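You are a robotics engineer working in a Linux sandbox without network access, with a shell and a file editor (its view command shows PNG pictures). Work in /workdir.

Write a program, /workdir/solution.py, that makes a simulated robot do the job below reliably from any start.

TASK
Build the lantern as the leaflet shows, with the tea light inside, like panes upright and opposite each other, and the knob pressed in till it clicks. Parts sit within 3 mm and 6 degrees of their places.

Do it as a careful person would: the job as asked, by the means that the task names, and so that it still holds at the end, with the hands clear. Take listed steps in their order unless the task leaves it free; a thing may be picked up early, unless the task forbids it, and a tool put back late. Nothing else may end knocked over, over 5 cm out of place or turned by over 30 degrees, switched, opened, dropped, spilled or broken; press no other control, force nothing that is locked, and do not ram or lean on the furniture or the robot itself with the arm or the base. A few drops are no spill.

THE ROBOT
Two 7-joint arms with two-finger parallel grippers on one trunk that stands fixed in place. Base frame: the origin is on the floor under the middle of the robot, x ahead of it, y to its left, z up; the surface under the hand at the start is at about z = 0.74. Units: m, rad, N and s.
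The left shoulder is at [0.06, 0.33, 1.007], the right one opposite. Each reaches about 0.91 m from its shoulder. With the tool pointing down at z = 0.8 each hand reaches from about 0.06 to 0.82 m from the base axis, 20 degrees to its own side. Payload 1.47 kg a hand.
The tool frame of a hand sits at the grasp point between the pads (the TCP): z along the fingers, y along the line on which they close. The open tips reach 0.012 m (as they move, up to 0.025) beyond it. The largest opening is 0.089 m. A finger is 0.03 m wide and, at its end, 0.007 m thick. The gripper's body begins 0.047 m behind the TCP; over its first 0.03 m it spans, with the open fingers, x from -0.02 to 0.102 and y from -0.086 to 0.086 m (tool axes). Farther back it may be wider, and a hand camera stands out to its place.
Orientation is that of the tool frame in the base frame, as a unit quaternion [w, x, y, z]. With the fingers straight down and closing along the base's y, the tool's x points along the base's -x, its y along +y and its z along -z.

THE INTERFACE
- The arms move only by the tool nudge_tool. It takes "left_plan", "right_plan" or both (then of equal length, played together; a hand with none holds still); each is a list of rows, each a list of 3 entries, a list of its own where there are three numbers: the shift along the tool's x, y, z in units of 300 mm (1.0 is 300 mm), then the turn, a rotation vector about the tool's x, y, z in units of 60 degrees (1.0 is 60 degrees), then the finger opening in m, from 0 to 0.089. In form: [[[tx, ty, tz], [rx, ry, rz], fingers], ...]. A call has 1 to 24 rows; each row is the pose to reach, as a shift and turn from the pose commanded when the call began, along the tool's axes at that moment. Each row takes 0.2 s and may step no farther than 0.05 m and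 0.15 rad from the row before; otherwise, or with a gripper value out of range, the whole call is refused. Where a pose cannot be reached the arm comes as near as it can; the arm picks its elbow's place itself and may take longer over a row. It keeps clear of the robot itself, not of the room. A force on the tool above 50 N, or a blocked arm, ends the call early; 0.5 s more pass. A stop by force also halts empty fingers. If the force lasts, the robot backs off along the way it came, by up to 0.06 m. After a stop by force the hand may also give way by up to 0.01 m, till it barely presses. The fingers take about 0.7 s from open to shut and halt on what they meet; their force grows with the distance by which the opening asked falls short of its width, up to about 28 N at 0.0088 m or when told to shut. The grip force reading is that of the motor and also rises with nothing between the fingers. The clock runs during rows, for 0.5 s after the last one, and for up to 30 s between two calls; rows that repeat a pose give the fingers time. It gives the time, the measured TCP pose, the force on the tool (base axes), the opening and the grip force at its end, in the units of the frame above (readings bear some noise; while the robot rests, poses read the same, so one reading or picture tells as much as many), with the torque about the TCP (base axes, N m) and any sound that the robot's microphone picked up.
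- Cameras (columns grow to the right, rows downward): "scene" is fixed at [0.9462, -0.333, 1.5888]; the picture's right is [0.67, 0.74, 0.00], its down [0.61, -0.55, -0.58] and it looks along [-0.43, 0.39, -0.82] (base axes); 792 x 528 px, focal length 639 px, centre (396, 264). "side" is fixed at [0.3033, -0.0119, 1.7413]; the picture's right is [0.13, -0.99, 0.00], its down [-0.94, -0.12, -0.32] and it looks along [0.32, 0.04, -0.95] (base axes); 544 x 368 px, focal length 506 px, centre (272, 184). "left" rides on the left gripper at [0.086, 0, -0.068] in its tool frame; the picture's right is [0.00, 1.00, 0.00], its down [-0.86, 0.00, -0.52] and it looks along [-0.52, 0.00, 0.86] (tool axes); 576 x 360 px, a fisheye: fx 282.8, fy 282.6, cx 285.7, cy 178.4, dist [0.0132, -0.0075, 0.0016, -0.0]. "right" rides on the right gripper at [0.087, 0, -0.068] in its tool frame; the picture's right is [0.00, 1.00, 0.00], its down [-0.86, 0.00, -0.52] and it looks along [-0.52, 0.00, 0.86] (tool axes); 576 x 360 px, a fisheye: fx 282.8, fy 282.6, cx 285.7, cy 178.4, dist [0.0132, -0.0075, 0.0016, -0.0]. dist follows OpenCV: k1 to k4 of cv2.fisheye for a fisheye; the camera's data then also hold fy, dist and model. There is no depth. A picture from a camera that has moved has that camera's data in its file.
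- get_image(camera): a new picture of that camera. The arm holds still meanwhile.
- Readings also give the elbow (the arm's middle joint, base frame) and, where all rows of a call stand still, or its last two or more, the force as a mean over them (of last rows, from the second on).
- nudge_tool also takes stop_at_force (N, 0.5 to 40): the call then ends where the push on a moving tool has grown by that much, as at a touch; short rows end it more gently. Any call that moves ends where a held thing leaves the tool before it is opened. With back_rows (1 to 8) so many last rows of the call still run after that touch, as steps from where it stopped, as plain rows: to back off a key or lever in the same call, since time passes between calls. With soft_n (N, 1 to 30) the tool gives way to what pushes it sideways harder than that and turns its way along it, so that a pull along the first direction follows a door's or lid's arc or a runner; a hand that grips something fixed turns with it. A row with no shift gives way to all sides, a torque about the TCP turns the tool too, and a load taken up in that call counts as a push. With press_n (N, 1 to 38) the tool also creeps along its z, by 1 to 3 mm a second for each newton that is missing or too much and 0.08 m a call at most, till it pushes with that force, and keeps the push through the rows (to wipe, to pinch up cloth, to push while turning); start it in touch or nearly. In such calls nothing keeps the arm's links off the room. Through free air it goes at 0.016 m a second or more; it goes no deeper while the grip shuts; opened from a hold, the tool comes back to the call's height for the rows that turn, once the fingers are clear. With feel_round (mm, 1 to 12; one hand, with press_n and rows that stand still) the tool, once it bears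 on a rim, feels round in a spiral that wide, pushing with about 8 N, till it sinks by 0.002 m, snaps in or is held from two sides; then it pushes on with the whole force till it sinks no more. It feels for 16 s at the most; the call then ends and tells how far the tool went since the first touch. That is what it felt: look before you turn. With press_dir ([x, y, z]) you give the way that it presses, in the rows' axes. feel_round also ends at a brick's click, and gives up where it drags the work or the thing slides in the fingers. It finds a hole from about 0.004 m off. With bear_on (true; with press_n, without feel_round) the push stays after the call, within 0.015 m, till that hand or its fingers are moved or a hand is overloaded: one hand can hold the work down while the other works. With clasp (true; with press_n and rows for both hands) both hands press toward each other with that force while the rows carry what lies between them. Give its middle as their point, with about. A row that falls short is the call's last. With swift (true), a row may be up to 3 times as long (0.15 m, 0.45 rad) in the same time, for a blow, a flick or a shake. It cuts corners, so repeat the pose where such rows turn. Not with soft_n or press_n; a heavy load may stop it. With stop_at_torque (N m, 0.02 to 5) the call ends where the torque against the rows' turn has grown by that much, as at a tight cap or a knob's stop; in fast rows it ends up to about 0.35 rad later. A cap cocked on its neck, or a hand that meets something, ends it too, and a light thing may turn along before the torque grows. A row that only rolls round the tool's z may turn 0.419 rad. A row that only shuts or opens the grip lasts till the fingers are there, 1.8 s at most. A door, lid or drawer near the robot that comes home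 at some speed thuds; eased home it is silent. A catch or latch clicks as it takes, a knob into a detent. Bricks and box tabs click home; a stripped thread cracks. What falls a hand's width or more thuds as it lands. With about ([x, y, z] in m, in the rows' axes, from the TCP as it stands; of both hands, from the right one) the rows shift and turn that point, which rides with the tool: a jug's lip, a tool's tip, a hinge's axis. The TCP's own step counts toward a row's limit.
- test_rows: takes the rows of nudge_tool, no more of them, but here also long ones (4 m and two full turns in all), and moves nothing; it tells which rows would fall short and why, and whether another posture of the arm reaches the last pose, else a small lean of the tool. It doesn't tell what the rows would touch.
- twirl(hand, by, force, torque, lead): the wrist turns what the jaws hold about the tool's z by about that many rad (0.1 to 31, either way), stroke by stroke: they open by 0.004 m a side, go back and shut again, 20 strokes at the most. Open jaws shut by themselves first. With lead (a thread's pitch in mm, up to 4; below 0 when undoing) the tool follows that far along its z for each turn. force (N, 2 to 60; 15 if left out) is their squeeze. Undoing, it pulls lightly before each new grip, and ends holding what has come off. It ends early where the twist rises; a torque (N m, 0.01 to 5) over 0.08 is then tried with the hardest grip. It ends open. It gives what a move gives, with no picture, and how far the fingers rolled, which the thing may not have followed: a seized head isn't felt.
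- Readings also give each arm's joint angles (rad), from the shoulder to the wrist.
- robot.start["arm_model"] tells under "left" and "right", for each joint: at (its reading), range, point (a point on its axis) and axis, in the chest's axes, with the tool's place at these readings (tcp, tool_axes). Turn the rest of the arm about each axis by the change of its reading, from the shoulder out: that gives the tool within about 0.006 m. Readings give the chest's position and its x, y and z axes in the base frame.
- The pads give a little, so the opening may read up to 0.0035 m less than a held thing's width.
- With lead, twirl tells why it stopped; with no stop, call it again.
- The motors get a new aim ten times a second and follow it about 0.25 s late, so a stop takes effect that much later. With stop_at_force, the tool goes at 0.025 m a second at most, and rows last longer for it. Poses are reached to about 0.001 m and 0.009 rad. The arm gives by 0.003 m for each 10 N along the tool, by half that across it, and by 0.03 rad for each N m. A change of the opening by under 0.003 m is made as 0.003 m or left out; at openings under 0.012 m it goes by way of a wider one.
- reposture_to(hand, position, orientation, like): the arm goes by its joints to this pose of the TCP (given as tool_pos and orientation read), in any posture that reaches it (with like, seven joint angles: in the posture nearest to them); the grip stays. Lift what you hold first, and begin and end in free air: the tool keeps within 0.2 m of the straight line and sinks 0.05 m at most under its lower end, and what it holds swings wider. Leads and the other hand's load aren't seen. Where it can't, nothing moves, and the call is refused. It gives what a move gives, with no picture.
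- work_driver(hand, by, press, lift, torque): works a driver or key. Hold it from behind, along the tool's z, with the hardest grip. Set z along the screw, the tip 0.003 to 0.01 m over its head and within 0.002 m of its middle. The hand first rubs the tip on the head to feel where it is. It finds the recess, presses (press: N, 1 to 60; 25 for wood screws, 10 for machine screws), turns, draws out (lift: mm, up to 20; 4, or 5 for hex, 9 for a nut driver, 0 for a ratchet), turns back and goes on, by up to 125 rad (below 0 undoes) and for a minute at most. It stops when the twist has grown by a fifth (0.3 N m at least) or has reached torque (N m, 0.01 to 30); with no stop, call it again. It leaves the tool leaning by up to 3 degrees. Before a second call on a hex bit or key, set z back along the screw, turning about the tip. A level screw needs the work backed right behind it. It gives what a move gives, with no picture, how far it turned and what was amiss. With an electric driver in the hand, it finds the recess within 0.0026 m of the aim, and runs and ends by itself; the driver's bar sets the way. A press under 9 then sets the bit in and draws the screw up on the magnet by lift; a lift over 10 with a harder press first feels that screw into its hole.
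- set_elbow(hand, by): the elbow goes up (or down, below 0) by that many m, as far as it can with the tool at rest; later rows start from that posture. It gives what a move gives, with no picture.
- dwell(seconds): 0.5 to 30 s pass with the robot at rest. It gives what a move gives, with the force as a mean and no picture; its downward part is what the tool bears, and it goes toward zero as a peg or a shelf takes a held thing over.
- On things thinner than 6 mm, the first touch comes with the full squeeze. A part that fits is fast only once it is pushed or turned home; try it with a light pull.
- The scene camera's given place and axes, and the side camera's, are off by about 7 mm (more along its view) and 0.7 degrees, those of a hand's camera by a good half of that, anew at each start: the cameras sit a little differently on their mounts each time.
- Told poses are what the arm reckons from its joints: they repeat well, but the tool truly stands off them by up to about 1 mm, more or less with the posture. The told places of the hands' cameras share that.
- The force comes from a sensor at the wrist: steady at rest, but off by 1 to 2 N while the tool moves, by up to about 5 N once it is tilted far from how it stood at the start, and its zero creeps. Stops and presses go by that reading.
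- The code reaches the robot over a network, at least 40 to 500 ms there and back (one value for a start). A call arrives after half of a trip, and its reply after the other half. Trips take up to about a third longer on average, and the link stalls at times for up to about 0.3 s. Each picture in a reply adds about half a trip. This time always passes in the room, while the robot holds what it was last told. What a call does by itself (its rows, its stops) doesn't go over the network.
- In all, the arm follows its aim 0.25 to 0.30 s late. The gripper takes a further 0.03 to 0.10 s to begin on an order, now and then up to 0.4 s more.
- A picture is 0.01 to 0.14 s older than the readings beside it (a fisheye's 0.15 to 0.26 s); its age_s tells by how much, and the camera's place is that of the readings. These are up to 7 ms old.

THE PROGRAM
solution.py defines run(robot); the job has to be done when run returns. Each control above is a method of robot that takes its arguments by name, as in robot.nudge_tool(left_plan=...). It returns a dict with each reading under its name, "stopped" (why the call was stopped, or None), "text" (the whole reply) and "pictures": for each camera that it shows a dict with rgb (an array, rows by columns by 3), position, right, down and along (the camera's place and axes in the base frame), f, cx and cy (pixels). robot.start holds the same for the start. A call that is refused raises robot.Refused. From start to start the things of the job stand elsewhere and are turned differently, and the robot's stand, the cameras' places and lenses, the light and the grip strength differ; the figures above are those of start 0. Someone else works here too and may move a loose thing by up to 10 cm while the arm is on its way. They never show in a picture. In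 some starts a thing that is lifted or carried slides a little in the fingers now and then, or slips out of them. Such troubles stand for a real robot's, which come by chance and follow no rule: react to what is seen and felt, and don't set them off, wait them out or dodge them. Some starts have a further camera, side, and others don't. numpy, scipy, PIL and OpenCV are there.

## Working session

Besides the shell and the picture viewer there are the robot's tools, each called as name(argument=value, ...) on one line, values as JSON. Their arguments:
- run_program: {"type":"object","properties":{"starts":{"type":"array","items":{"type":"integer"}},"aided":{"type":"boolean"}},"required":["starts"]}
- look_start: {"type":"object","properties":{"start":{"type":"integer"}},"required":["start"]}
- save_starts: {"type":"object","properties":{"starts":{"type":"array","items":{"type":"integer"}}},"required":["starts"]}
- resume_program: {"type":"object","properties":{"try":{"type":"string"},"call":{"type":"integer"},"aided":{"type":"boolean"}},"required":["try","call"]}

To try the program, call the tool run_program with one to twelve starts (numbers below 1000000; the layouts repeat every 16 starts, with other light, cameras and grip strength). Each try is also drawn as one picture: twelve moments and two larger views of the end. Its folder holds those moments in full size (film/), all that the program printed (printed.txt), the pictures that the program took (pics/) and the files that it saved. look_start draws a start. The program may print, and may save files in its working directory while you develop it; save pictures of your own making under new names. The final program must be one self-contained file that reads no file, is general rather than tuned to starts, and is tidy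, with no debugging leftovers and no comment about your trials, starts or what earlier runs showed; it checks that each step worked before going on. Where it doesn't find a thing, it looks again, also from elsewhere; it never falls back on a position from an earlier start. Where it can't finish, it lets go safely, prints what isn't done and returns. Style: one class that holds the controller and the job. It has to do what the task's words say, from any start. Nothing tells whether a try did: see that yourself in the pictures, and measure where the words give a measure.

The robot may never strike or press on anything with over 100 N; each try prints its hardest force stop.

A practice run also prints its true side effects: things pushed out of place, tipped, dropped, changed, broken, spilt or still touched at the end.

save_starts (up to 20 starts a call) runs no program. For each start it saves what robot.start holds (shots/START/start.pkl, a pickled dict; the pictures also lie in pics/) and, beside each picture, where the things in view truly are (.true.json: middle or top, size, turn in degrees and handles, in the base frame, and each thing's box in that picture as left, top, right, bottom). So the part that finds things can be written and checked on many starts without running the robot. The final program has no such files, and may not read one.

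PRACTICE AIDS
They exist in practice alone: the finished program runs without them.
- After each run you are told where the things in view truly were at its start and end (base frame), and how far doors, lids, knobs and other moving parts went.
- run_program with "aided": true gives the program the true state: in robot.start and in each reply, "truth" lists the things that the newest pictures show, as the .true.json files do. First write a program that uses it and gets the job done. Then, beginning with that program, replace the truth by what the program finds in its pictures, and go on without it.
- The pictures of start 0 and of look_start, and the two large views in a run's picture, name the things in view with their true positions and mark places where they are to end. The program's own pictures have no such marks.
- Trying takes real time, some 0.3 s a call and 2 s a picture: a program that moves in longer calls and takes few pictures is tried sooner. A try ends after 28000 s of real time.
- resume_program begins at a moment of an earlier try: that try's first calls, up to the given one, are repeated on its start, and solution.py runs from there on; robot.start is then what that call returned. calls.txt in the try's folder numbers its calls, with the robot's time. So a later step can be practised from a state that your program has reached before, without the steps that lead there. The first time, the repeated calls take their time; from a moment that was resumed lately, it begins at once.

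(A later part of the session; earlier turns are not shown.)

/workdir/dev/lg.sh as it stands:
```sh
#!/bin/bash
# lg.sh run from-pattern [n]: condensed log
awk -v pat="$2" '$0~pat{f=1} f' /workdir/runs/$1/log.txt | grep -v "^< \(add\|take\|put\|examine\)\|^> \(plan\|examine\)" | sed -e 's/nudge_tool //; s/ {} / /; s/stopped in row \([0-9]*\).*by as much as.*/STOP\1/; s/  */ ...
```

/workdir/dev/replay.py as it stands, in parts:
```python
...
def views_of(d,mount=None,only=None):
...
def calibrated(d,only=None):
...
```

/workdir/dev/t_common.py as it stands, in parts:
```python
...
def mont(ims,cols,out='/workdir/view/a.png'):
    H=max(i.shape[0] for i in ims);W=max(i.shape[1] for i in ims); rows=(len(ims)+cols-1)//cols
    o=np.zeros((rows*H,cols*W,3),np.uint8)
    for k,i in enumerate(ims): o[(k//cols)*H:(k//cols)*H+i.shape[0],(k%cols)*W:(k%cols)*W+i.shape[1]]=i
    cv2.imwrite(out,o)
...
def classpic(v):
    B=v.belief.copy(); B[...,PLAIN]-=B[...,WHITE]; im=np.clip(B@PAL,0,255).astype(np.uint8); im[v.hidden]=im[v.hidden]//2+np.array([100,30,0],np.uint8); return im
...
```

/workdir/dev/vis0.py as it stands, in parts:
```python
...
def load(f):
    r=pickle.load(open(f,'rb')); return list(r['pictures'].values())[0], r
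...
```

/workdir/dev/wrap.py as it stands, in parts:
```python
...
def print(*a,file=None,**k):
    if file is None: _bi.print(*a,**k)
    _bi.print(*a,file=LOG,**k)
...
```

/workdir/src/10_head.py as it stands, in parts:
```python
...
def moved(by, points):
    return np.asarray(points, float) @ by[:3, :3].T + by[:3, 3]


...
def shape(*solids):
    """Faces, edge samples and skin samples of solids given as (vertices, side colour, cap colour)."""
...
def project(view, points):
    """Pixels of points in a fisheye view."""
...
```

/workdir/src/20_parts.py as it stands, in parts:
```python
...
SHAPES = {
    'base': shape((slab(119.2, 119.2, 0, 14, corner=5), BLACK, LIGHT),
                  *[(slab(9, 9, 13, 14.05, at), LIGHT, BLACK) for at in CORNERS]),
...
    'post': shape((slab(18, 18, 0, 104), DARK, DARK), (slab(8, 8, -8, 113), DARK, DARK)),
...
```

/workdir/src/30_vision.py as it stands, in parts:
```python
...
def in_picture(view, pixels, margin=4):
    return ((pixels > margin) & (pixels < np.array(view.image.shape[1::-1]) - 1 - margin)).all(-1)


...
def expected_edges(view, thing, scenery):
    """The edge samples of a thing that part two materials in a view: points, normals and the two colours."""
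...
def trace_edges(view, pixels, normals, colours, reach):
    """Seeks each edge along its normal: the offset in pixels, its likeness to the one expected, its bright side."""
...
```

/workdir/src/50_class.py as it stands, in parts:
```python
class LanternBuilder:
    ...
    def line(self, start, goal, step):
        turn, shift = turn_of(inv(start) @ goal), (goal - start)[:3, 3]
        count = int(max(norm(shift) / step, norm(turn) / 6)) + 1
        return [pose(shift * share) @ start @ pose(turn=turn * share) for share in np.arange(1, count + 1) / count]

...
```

```bash
cd /workdir; dev/lg.sh 012_start3 "^> take_stock" 30 130| grep "tea light v"; dev/lg.sh 012_start10 "^> take_stock" 30 130 | grep "pane v"; dev/lg.sh 012_start10 "add ..red pane" 200 150 | grep "pane v\|height\|post v" ; cat > dev/t6.py <<'EOF'
from replay import *
b,V=calibrated('runs/012_start3'); ims=[]
for n,v in V.items():
    c=project(v,np.array([588,170,762.])); 
    if in_picture(v,c,10):
        cr=lambda i:cv2.resize(cv2.getRectSubPix(np.ascontiguousarray(i),(50,50),tuple(c)),None,fx=3,fy=3)
        ims.append(np.vstack([cr(v.rgb[:,:,::-1]),cr(classpic(v))]))
mont(ims,12)
EOF
python dev/t6.py
```

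```text
 fit red pane v=11 q=0.50 at [585.03 -147.6 744.36] moved [2.25 4.05 -1.32] turned [2.36 -1.53 -0.71] ERR [0.85 -1.59 -0.64] yaw 0
 fit red pane v=12 q=0.49 at [603.09 -194.6 745.02] moved [3.36 1.77 -1.61] turned [0.82 -2.13 0.39] ERR [0.82 -1.42 0.02] yaw -0.
 fit green pane v=11 q=0.41 at [637.77 -285.05 744.15] moved [1.07 2.16 -1.45] turned [1.51 -1.08 -1.44] ERR [0.37 -0.25 -0.87] ya
 fit green pane v=11 q=0.24 at [629.69 -286.62 745.44] moved [2.21 0.44 0.61] turned [0.35 -0.72 -1.11] ERR [-8.37 -3.73 0.35] yaw
 fit green pane v=11 q=0.25 at [610.95 -273.02 743.37] moved [1.91 5.79 -1.25] turned [3.03 -1.38 2.14] ERR [-27.63 10.08 -1.71] y
 fit green pane v=12 q=0.20 at [630.78 -255.38 745.73] moved [-1.7 -2.76 0.33] turned [-1.05 0.57 0.06] ERR [11.39 -17.05 0.72] ya
 fit red pane v=2 q=0.58 at [584.31 -146.37 747.15] moved [-0.73 1.23 2.79] turned [0.84 0.67 -3.26] ERR [0.71 -1.12 2.14] yaw -2.7 tilt 0.9/2
 fit red pane v=1 q=0.67 at [583.58 -144.69 747.18] moved [-0.73 1.68 0.03] turned [0.4 0.13 2.9] ERR [0.14 0.21 2.16] yaw 0.2 tilt 1.4/2
 fit red pane v=3 q=0.43 at [584.14 -146.13 747.66] moved [-0.17 0.24 0.51] turned [0.16 0.12 0.03] ERR [0.65 -1.03 2.65] yaw -2.7 tilt 1.1/2
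 fit post v=2 q=0.74 at [395.93 -99.63 753.33] moved [-0.15 0.31 0.03] turned [0.03 0.44 -1.19] ERR [-0.8 0.3 -0.17] yaw -0.5 tilt 0.3/0
 fit post v=2 q=0.92 at [448.71 -166.15 753.81] moved [-0.17 -0.41 -0.03] turned [-0.41 0.18 0.36] ERR [0.82 0.04 0.31] yaw 0.5 tilt 0.2/0
 fit red pane v=2 q=0.83 at [422.96 -133.19 877.77] moved [0.68 -0.55 -2.28] turned [-0.38 0.04 0.49] ERR [0.05 0.3 0.76] yaw 0.4 tilt 0.6/1
height -0.9
 fit red pane v=2 q=0.57 at [422.33 -132.85 754.3] moved [-0.28 -0.48 0.97] turned [1.14 1.7 -2.29] ERR [1.88 -0.84 0.27] yaw -1.8 tilt 2.0/0
 fit red pane v=2 q=0.59 at [601.42 -193.67 745.15] moved [-1.67 0.93 0.12] turned [-0.4 0.48 -3.38] ERR [-0.4 -0.12 0.14] yaw -1.4 tilt 0.6/0
 fit red pane v=1 q=0.83 at [600.72 -191.96 745.17] moved [-0.7 1.71 0.02] turned [0.83 0.3 1.83] ERR [-0.83 0.84 0.16] yaw 0.4 tilt 0.5/0
 fit red pane v=3 q=0.64 at [601.08 -191.28 745.11] moved [-0.34 2.38 -0.04] turned [1.27 0.26 1.68] ERR [-0.5 1.12 0.1] yaw 0.2 tilt 0.8/0
 fit post v=2 q=0.87 at [514.64 -114.02 754.72] moved [-0.21 -0.63 -0.08] turned [-0.5 0.15 0.21] ERR [0.8 0.26 1.21] yaw 0.8 tilt 0.4/0
 fit post v=2 q=0.85 at [461.74 -47.76 754.13] moved [0.07 -0.12 0.04] turned [-0.28 0.15 -0.3] ERR [-0.08 0.36 0.63] yaw -0.6 tilt 0.2/0
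 fit red pane v=2 q=0.86 at [488.53 -79.1 881.13] moved [0.4 0.44 0.84] turned [-0.18 0.18 0.36] ERR [0.72 0.27 1.13] yaw 0.3 tilt 0.5/0
height -0.4
 fit red pane v=2 q=0.42 at [488.88 -82.15 753.14] moved [0.58 -1.56 -0.63] turned [-0.82 -1.65 3.59] ERR [-1.68 -0.32 -0.89] yaw 4.4 tilt 1.9/0
```

View /workdir/view/a.png

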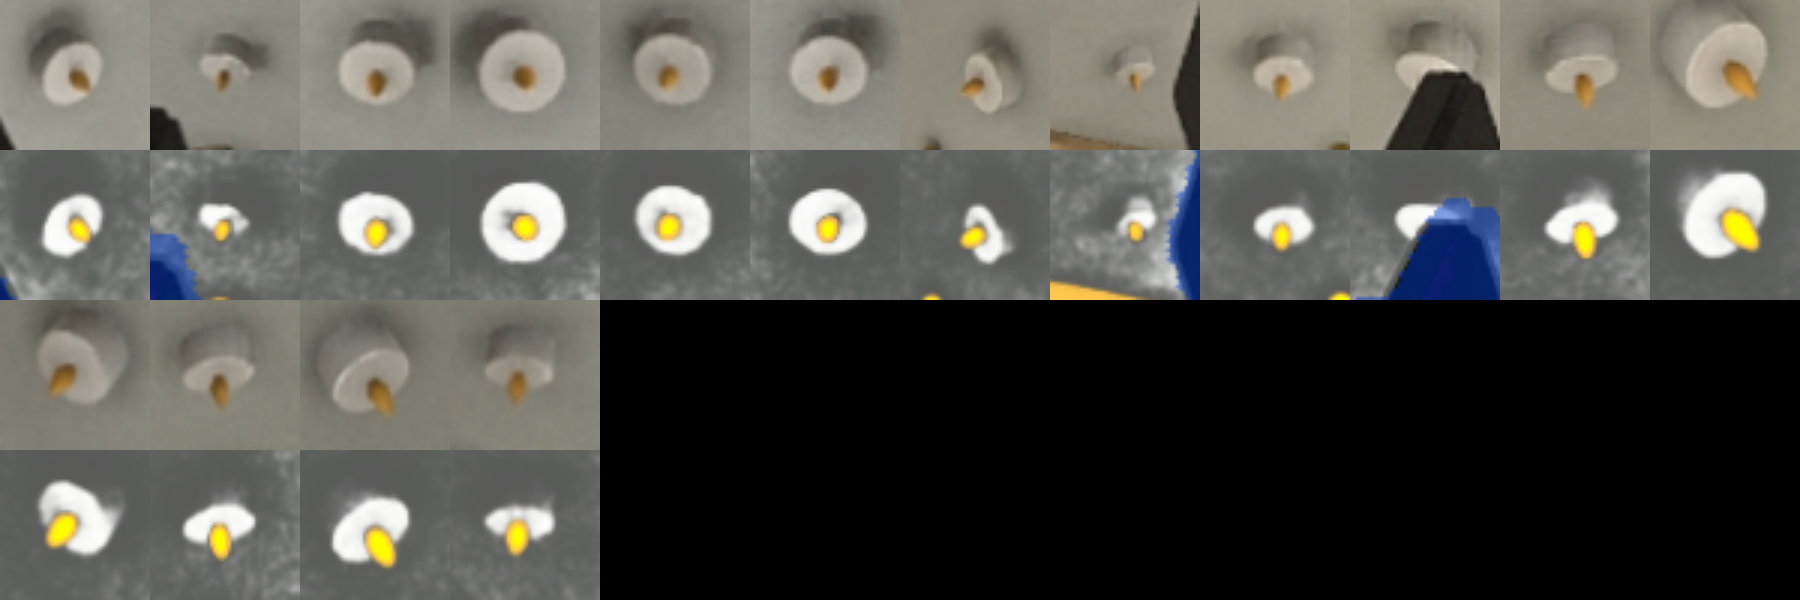

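```bash
cd /workdir; cat >> dev/replay.py <<'EOF'
def fits_of(d):
    out=[]
    with open(d+'/fits.pkl','rb') as f:
        while True:
            try: out.append(pickle.load(f))
            except EOFError: return out
def scene_of(d,F,V=None):
    V=V or views_of(d,only=[n for n,_ in F['views']])[1]; vs=[]
    for n,p in F['views']: v=Record(**vars(V[n])); v.pose=p; vs.append(v)
    mk=lambda k,p:Record(kind=k,shape=SHAPES[k],pose=p)
    return [mk(k,p) for k,p in zip(F['kinds'],F['before'])],[mk(k,p) for k,p in F['scenery']],vs
def fitpic(v,group,scenery,sc=4,r=300,cls=False):
    im=cv2.resize(classpic(v) if cls else (255*(v.rgb[:,:,::-1]/255.)**0.7).astype(np.uint8),None,fx=sc,fy=sc,interpolation=cv2.INTER_CUBIC)
    for t in group:
        P,N,Cc=expected_edges(v,t,group+scenery)
        if len(P)<2: continue
        px=project(v,P); off,lk,_=trace_edges(v,px,N,Cc,4)
        for u,n,o,l in zip(px,N,off,lk):
            f=lambda x:tuple(np.round((x+0.5)*sc-0.5).astype(int).tolist())
            if l>0.3: cv2.line(im,f(u),f(u+o*n),(0,255,255),1)
            cv2.circle(im,f(u),2,(255,255,0) if l>0.3 else (255,0,255),-1)
    c=project(v,moved(group[0].pose,group[0].shape.middle))*sc
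    return cv2.getRectSubPix(im,(2*r,2*r),tuple(map(float,c)))
EOF
cat > dev/t6.py <<'EOF'
from replay import *
d='runs/012_start10'; FF=[F for F in fits_of(d) if F['kinds']==['red pane'] and len(F['views'])==2]; ims=[]
for F in (FF[0],FF[2],FF[5]):
    g,s,vs=scene_of(d,F); g[0].pose=F['after'][0]; print(F['q'],[n for n,_ in F['views']])
    ims+=[fitpic(v,g,s,3) for v in vs]
mont(ims[::2]+ims[1::2],3)
EOF
python dev/t6.py
```

```text
0.5811965811965812 [215, 217]
0.5740740740740741 [234, 235]
0.42105263157894735 [259, 260]
```

View /workdir/view/a.png

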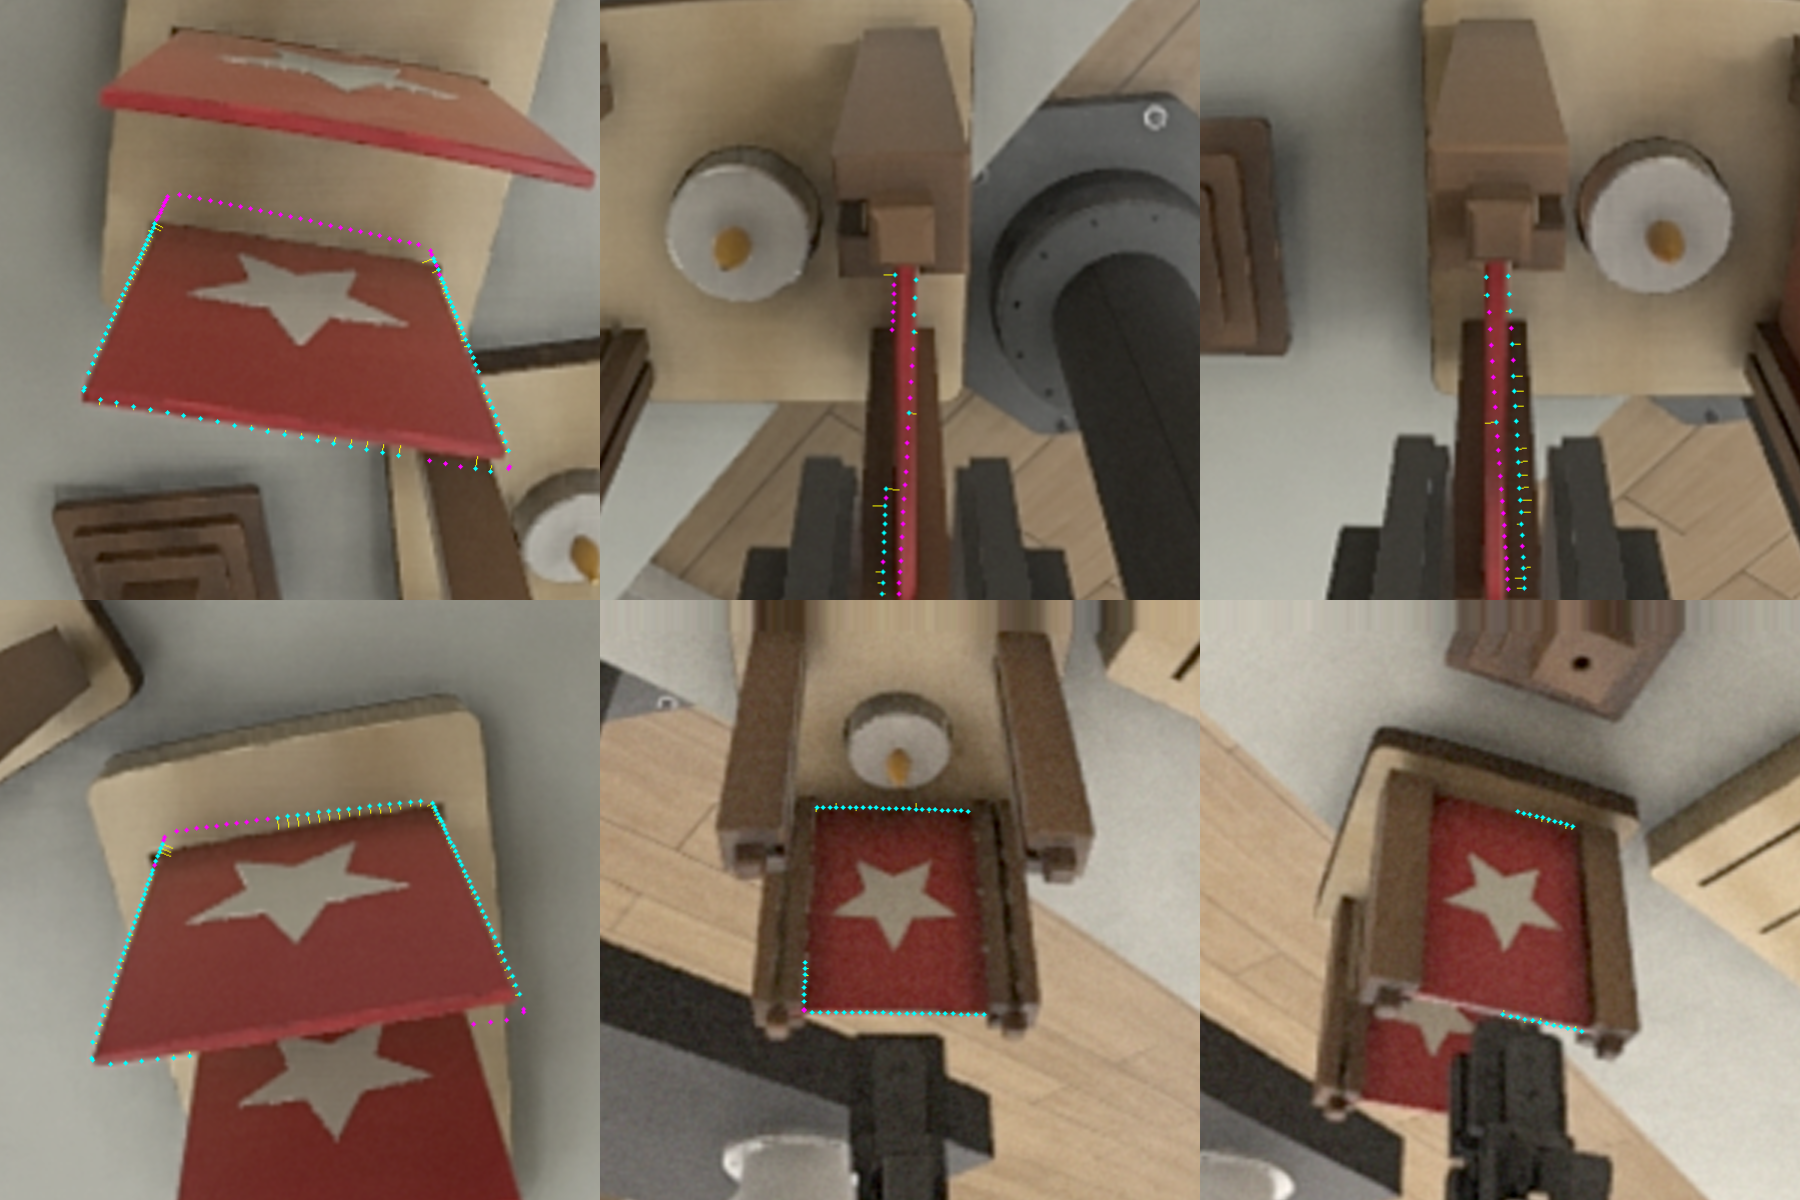

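```bash
cd /workdir && ls . src dev runs && wc -l src/*.py && cat src/10_head.py src/20_parts.py src/25_kinds.py
```

```text
.:
build.sh
dev
pics
runs
shots
solution.py
src
start0
view

dev:
cal0.py
cal1.py
collect1.py
colours.pkl
exp_survey.py
fix0_left.npy
head0.py
kin0.py
kin1.py
lg.sh
lib0.py
m1.py
meas0.py
mont.py
pics.py
pm.py
pm2.py
replay.py
summ.py
t1.py
t2.py
t3.py
t4.py
t5.py
t6.py
t7.py
t_common.py
vis0.py
wrap.py

runs:
002_start0
003_start0
004_start0
005_start1
006_start16
006_start17
006_start18
006_start19
006_start20
006_start21
006_start22
006_start23
007_start2
008_start3
009_start3
010_start3
011_start10
011_start3
012_start10
012_start3

src:
10_head.py
20_parts.py
25_kinds.py
30_vision.py
40_arm.py
50_class.py
60_job.py
  169 src/10_head.py
   24 src/20_parts.py
   56 src/25_kinds.py
  262 src/30_vision.py
  103 src/40_arm.py
  276 src/50_class.py
  259 src/60_job.py
 1149 total
"""Builds the wooden lantern with two arms, guided by the two hand cameras and by touch.

Lengths are in millimetres and angles in degrees (joints in radians); a pose is a 4 x 4 matrix.
Every thing is modelled as a few coloured convex solids. The models serve to find things in
pictures, to measure them by their edges, and to keep the hands clear of them.
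"""
import itertools
from types import SimpleNamespace as Record

import cv2
import numpy as np
from numpy.linalg import inv, norm
from scipy import ndimage
from scipy.spatial import ConvexHull
from scipy.spatial.transform import Rotation

HANDS = ('left', 'right')
TABLE = 740.0
LIGHT, DARK, RED, GREEN, WHITE, BRASS, PLAIN, BLACK = range(8)


def pose(at=(0, 0, 0), turn=(0, 0, 0)):
    result = np.eye(4)
    result[:3, :3] = Rotation.from_rotvec(turn, degrees=True).as_matrix()
    result[:3, 3] = at
    return result


def yawed(angle, at=(0, 0, 0)):
    return pose(at, (0, 0, angle))


def raised(height):
    return pose((0, 0, height))


def moved(by, points):
    return np.asarray(points, float) @ by[:3, :3].T + by[:3, 3]


def turn_of(matrix):
    return Rotation.from_matrix(matrix[..., :3, :3]).as_rotvec(degrees=True)


def levelled(where, height):
    return yawed(np.degrees(np.arctan2(where[1, 0], where[0, 0])), (*where[:2, 3], height))


def carry(things, goal):
    """Moves things as one, the first of them to a goal."""
    change = goal @ inv(things[0].pose)
    for thing in things:
        thing.pose = change @ thing.pose


def unit(vectors):
    return vectors / (norm(vectors, axis=-1, keepdims=True) + 1e-12)


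def slab(width, depth, low, high, at=(0, 0), corner=0.0):
    """Vertices of a box, its upright edges cut back by corner."""
    return [(at[0] + sx * (width / 2 - a), at[1] + sy * (depth / 2 - b), z)
            for sx in (-1, 1) for sy in (-1, 1) for z in (low, high) for a, b in {(corner, 0), (0, corner)}]


def lathed(*rings, sides=20):
    """Vertices of a round body through rings of (radius, height)."""
    angles = np.arange(sides) * 2 * np.pi / sides
    return [(r * np.cos(a), r * np.sin(a), z) for r, z in rings for a in angles]


def shape(*solids):
    """Faces, edge samples and skin samples of solids given as (vertices, side colour, cap colour)."""
    faces, colours, edges, skin = [], [], [], []
    for vertices, side, cap in solids:
        hull = ConvexHull(vertices)
        _, first, face_of = np.unique(hull.equations.round(4) + 0.0, axis=0, return_index=True, return_inverse=True)
        planes, face_of = hull.equations[first], face_of.ravel()
        colour = np.where(abs(planes[:, 2]) > 0.9, cap, side)
        faces.append(planes)
        colours.append(colour)
        for triangle, neighbours, face in zip(hull.points[hull.simplices], hull.neighbors, face_of):
            for k, other in enumerate(face_of[neighbours]):
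                a, b = np.delete(triangle, k, 0)
                length = norm(b - a)
                if face < other and length > 1.2:
                    count, trim = int(length // 3) + 1, min(1.5, length / 3) / length
                    for share in trim + (np.arange(count) + 0.5) / count * (1 - 2 * trim):
                        edges.append([*(a + share * (b - a)), *unit(b - a), *planes[face, :3], *planes[other, :3],
                                      colour[face], colour[other]])
            steps = int(norm(triangle - np.roll(triangle, 1, 0), axis=1).max() // 5) + 1
            mix = np.array([(i, j, steps - i - j) for i in range(steps + 1) for j in range(steps + 1 - i)]) / steps
            skin.append(np.c_[mix @ triangle, np.tile([*planes[face, :3], colour[face]], (len(mix), 1))])
    most = max(map(len, faces))
    skin = np.vstack(skin)
    result = Record(faces=np.array([np.resize(f, (most, 4)) for f in faces]), edges=np.array(edges),
                    colours=np.array([np.resize(c, most) for c in colours]),
                    low=skin[:, :3].min(0), high=skin[:, :3].max(0))
    result.middle, result.radius = (result.low + result.high) / 2, norm(result.high - result.low) / 2
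    skin = skin[np.unique(np.c_[skin[:, :3] // 4, skin[:, 3:].round()], axis=0, return_index=True)[1]]
    skin = np.random.default_rng(0).permutation(skin[distance(result, skin[:, :3] + 0.3 * skin[:, 3:6]) > 0])
    result.skin, result.normals, result.tints = skin[:, :3], skin[:, 3:6], skin[:, 6].astype(int)
    result.probes = outline_probes(result)
    return result


def outline_probes(form):
    """Pairs of points just inside and outside a shape's edges: inner, outer, edge, two normals, colour, crease."""
    edges = form.edges.copy()
    swap = edges[:, 12] > edges[:, 13]
    edges[swap, 6:] = edges[swap][:, [9, 10, 11, 6, 7, 8, 13, 12]]
    points, first, second, crease = edges[:, :3], edges[:, 6:9], edges[:, 9:12], edges[:, 12:13] != edges[:, 13:]
    outward = unit(np.where(crease, second - first * (first * second).sum(1, keepdims=True), first + second))
    inner, outer = points - 3.5 * outward, points + 4 * outward
    inner = np.where(distance(form, inner)[:, None] > 0.1, points - 2 * outward, inner)
    keep = (edges[:, 12] < PLAIN) & (distance(form, outer) > np.where(crease[:, 0], 0.5, 2))
    keep &= ~crease[:, 0] | (distance(form, inner + 0.3 * first) > 0)
    return np.random.default_rng(0).permutation(np.c_[inner, outer, points, first, second, edges[:, 12], crease][keep])[:120]


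def distance(form, points):
    """How far points lie outside a shape, measured square to its faces; below zero inside."""
    heights = points @ form.faces.reshape(-1, 4)[:, :3].T + form.faces[..., 3].ravel()
    return heights.reshape(len(points), *form.faces.shape[:2]).max(2).min(1)


def cast(things, origin, rays):
    """Depth and colour of what rays from origin meet first; PLAIN where they meet no thing."""
    depth, colour = np.full(len(rays), np.inf), np.full(len(rays), PLAIN)
    for thing in things:
        form, start = thing.shape, moved(inv(thing.pose), origin)
        local = rays @ thing.pose[:3, :3]
        near = np.flatnonzero(norm(np.cross(local, form.middle - start), axis=1) < form.radius)
        if not len(near):
            continue
        slope = (local[near] @ form.faces.reshape(-1, 4)[:, :3].T).reshape(len(near), *form.faces.shape[:2]) + 1e-12
        reach = -(form.faces[..., :3] @ start + form.faces[..., 3]) / slope
        entries = np.where(slope < 0, reach, -np.inf)
        enter = entries.max(2)
        enter[(enter > np.where(slope > 0, reach, np.inf).min(2)) | (enter < 0)] = np.inf
        rows, solid = np.arange(len(near)), enter.argmin(1)
        nearer = enter[rows, solid] < depth[near]
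        depth[near[nearer]] = enter[rows, solid][nearer]
        colour[near[nearer]] = form.colours[solid, entries[rows, solid].argmax(1)][nearer]
    return depth, colour


def project(view, points):
    """Pixels of points in a fisheye view."""
    local = (points - view.pose[:3, 3]) @ view.pose[:3, :3]
    aside = np.hypot(local[..., 0], local[..., 1]) + 1e-9
    angle = np.arctan2(aside, local[..., 2])
    bent = angle * np.polyval(view.lens, np.minimum(angle, 1.4) ** 2)
    return local[..., :2] * (bent / aside)[..., None] * view.focal + view.centre


def rays_of(view, pixels):
    flat = (pixels - view.centre) / view.focal
    angle = bent = norm(flat, axis=-1) + 1e-9
    for _ in range(4):
        angle = bent / np.polyval(view.lens, angle ** 2)
    return np.concatenate([flat * (np.sin(angle) / bent)[..., None], np.cos(angle)[..., None]], -1) @ view.pose[:3, :3].T


def sample(image, pixels):
    """Interpolated values of an image at a table of pixels."""
    return cv2.remap(image, pixels.astype(np.float32), None, cv2.INTER_CUBIC, borderMode=cv2.BORDER_REPLICATE)


# The parts. Each has its origin in the middle of the face that it stands on in the lantern.
CORNERS = [(-42, -42), (42, -42), (42, 42), (-42, 42)]
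SHAPES = {
    'base': shape((slab(119.2, 119.2, 0, 14, corner=5), BLACK, LIGHT),
                  *[(slab(9, 9, 13, 14.05, at), LIGHT, BLACK) for at in CORNERS]),
    'tea light': shape((lathed((18.7, 0), (18.7, 22.3)), PLAIN, WHITE),
                       (lathed((2.5, 22.3), (4.5, 27.5), (4, 32), (0.8, 41.5), sides=10), BRASS, BRASS)),
    'post': shape((slab(18, 18, 0, 104), DARK, DARK), (slab(8, 8, -8, 113), DARK, DARK)),
    'red pane': shape((slab(73, 3, 0, 104), RED, RED)),
    'green pane': shape((slab(73, 3, 0, 104), GREEN, GREEN)),
    'frame': shape(*[(moved(yawed(90 * k), slab(118.8, 31.9, 0, 7, (0, 43.45), 0)), BLACK, LIGHT) for k in range(4)],
                   *[(slab(10, 10, -0.05, 7.05, at), LIGHT, BLACK) for at in CORNERS]),
    'roof': shape((slab(52, 52, -6, 0), DARK, DARK), (slab(71.6, 71.6, 0, 6, corner=2), DARK, DARK),
                  (slab(57.6, 57.6, 6, 12, corner=2), DARK, DARK), (slab(43, 43, 12, 18, corner=2), DARK, DARK),
                  (slab(26, 26, 18, 34), DARK, DARK), (lathed((3.1, 33), (3.1, 34.05), sides=8), DARK, BLACK)),
    'knob': shape((lathed((1.7, -6), (2.4, -5), (2.4, 0), sides=10), BRASS, BRASS),
                  (lathed((5.5, 0), (5.5, 15), sides=16), BRASS, BRASS),
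                  (lathed((7, 14), (9, 16), (9, 21.5), (6.5, 24), sides=16), BRASS, BRASS)),
    'post block': shape((slab(256, 56, 0, 16, corner=3), LIGHT, LIGHT)),
    'pane block': shape((slab(200, 100, 0, 23, corner=3), LIGHT, LIGHT)),
    'frame rest': shape((slab(110, 110, 0, 13), BLACK, BLACK)),
}


def pinch(point, yaws, width, bites, spare=16, swings=range(-180, 180, 10), cost=0):
    """Grasps about a point of a part: the tool's pose in the part's frame, for each way round, swing and depth."""
    return [Record(tool=pose(point) @ yawed(yaw) @ pose(turn=(0, 180 + swing, 0)) @ raised(bite - finger_tip(width)),
                   width=width, opening=min(89, width + spare), cost=cost + 9 * rank)
            for yaw in yaws for swing in swings for rank, bite in enumerate(bites)]


def finger_tip(opening):
    """How far the finger tips reach beyond the grasp point."""
    return np.sqrt(55 ** 2 - (opening / 2 - 9) ** 2) - 30


def lying(turn, height, span, step):
    return [(yawed(yaw) @ pose(turn=turn), height and TABLE + height) for yaw in np.arange(0, span, step)]


def kind(count, rests, fallen=(), grasps=(), turns=(0,), depth=0, play=0.0):
    """count of such things, their attitudes as laid out and as fallen, their grasps, the turns that leave them
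    looking the same, how deep they go into their seat and how much sideways play they have there."""
    return Record(count=count, rests=rests, fallen=list(fallen), grasps=grasps, turns=turns, depth=depth, play=play)


UPRIGHT, QUARTERS, ALL_ROUND = (0, 0, 0), range(0, 360, 90), range(0, 360, 15)
PANE = kind(2, lying(UPRIGHT, 5, 180, 4), lying((90, 0, 0), 1.5, 180, 4),
            pinch((0, 0, 90), (0, 180), 3, (18, 10), 20) + pinch((0, 0, 30), (90, 270), 73, (0.9,), cost=20),
            (0, 180), 113, 0.6)
KINDS = {
    'frame': kind(1, lying(UPRIGHT, 14, 90, 5), lying(UPRIGHT, 0.01, 90, 5),
                  [g for at, yaws in (((0, 43.45), (0, 180)), ((0, -43.45), (0, 180)), ((43.45, 0), (90, 270)), ((-43.45, 0), (90, 270)))
                   for g in pinch((*at, 3.5), yaws, 32, (2.6, 0), 14, (-10, 0, 10))], QUARTERS, 9, 1.6),
    'base': kind(1, lying(UPRIGHT, 0.01, 90, 5), (),
                 [g for at, yaws in (((0, 36.6), (0, 180)), ((0, -36.6), (0, 180)), ((36.6, 0), (90, 270)), ((-36.6, 0), (90, 270)))
                  for g in pinch((*at, 10), yaws, 46.5, (2.5, 0), 7, (-10, 0, 10))], QUARTERS),
    'post': kind(4, lying(UPRIGHT, 16, 90, 15), lying((0, 90, 0), 9, 180, 4),
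                 pinch((0, 0, 95), QUARTERS, 18, (20, 12, 7)) + pinch((0, 0, 35), QUARTERS, 18, (12, 7), cost=20),
                 (0,), 8, 1.0),
    'red pane': PANE,
    'green pane': PANE,
    'roof': kind(1, lying(UPRIGHT, 6, 90, 8), lying((180, 0, 0), 34, 90, 8),
                 pinch((0, 0, 26), QUARTERS, 26, (6.5, 3, 0), 20), QUARTERS, 6, 1.4),
    'tea light': kind(1, lying(UPRIGHT, 0.01, 1, 1), lying((0, 90, 0), 19, 360, 15),
                      pinch((0, 0, 14), ALL_ROUND, 38, (4, 0), 18, range(-180, 180, 15)), ALL_ROUND, 8, 1.6),
    'knob': kind(1, lying((0, 79, 0), 5.4, 360, 12), lying((180, 0, 0), 24, 1, 1),
                 pinch((0, 0, 19), range(0, 360, 30), 18, (7.5, 5), 14), ALL_ROUND, 6, 0.8),
    'post block': kind(1, lying(UPRIGHT, 0.01, 180, 3)),
    'pane block': kind(1, lying(UPRIGHT, 0.01, 180, 4)),
    'frame rest': kind(1, ()),
}
# The leaflet's steps: each part and its place on the base. A post's grooves face its own x and y.
LEAFLET = [('tea light', raised(6)),
           *[('post', yawed(90 * k, (*at, 14))) for k, at in enumerate(CORNERS)],
           *[('red pane', yawed(0, (0, y, 14))) for y in (-42, 42)],
           *[('green pane', yawed(90, (x, 0, 14))) for x in (-42, 42)],
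           ('frame', raised(118)), ('roof', raised(125)), ('knob', raised(159))]
```

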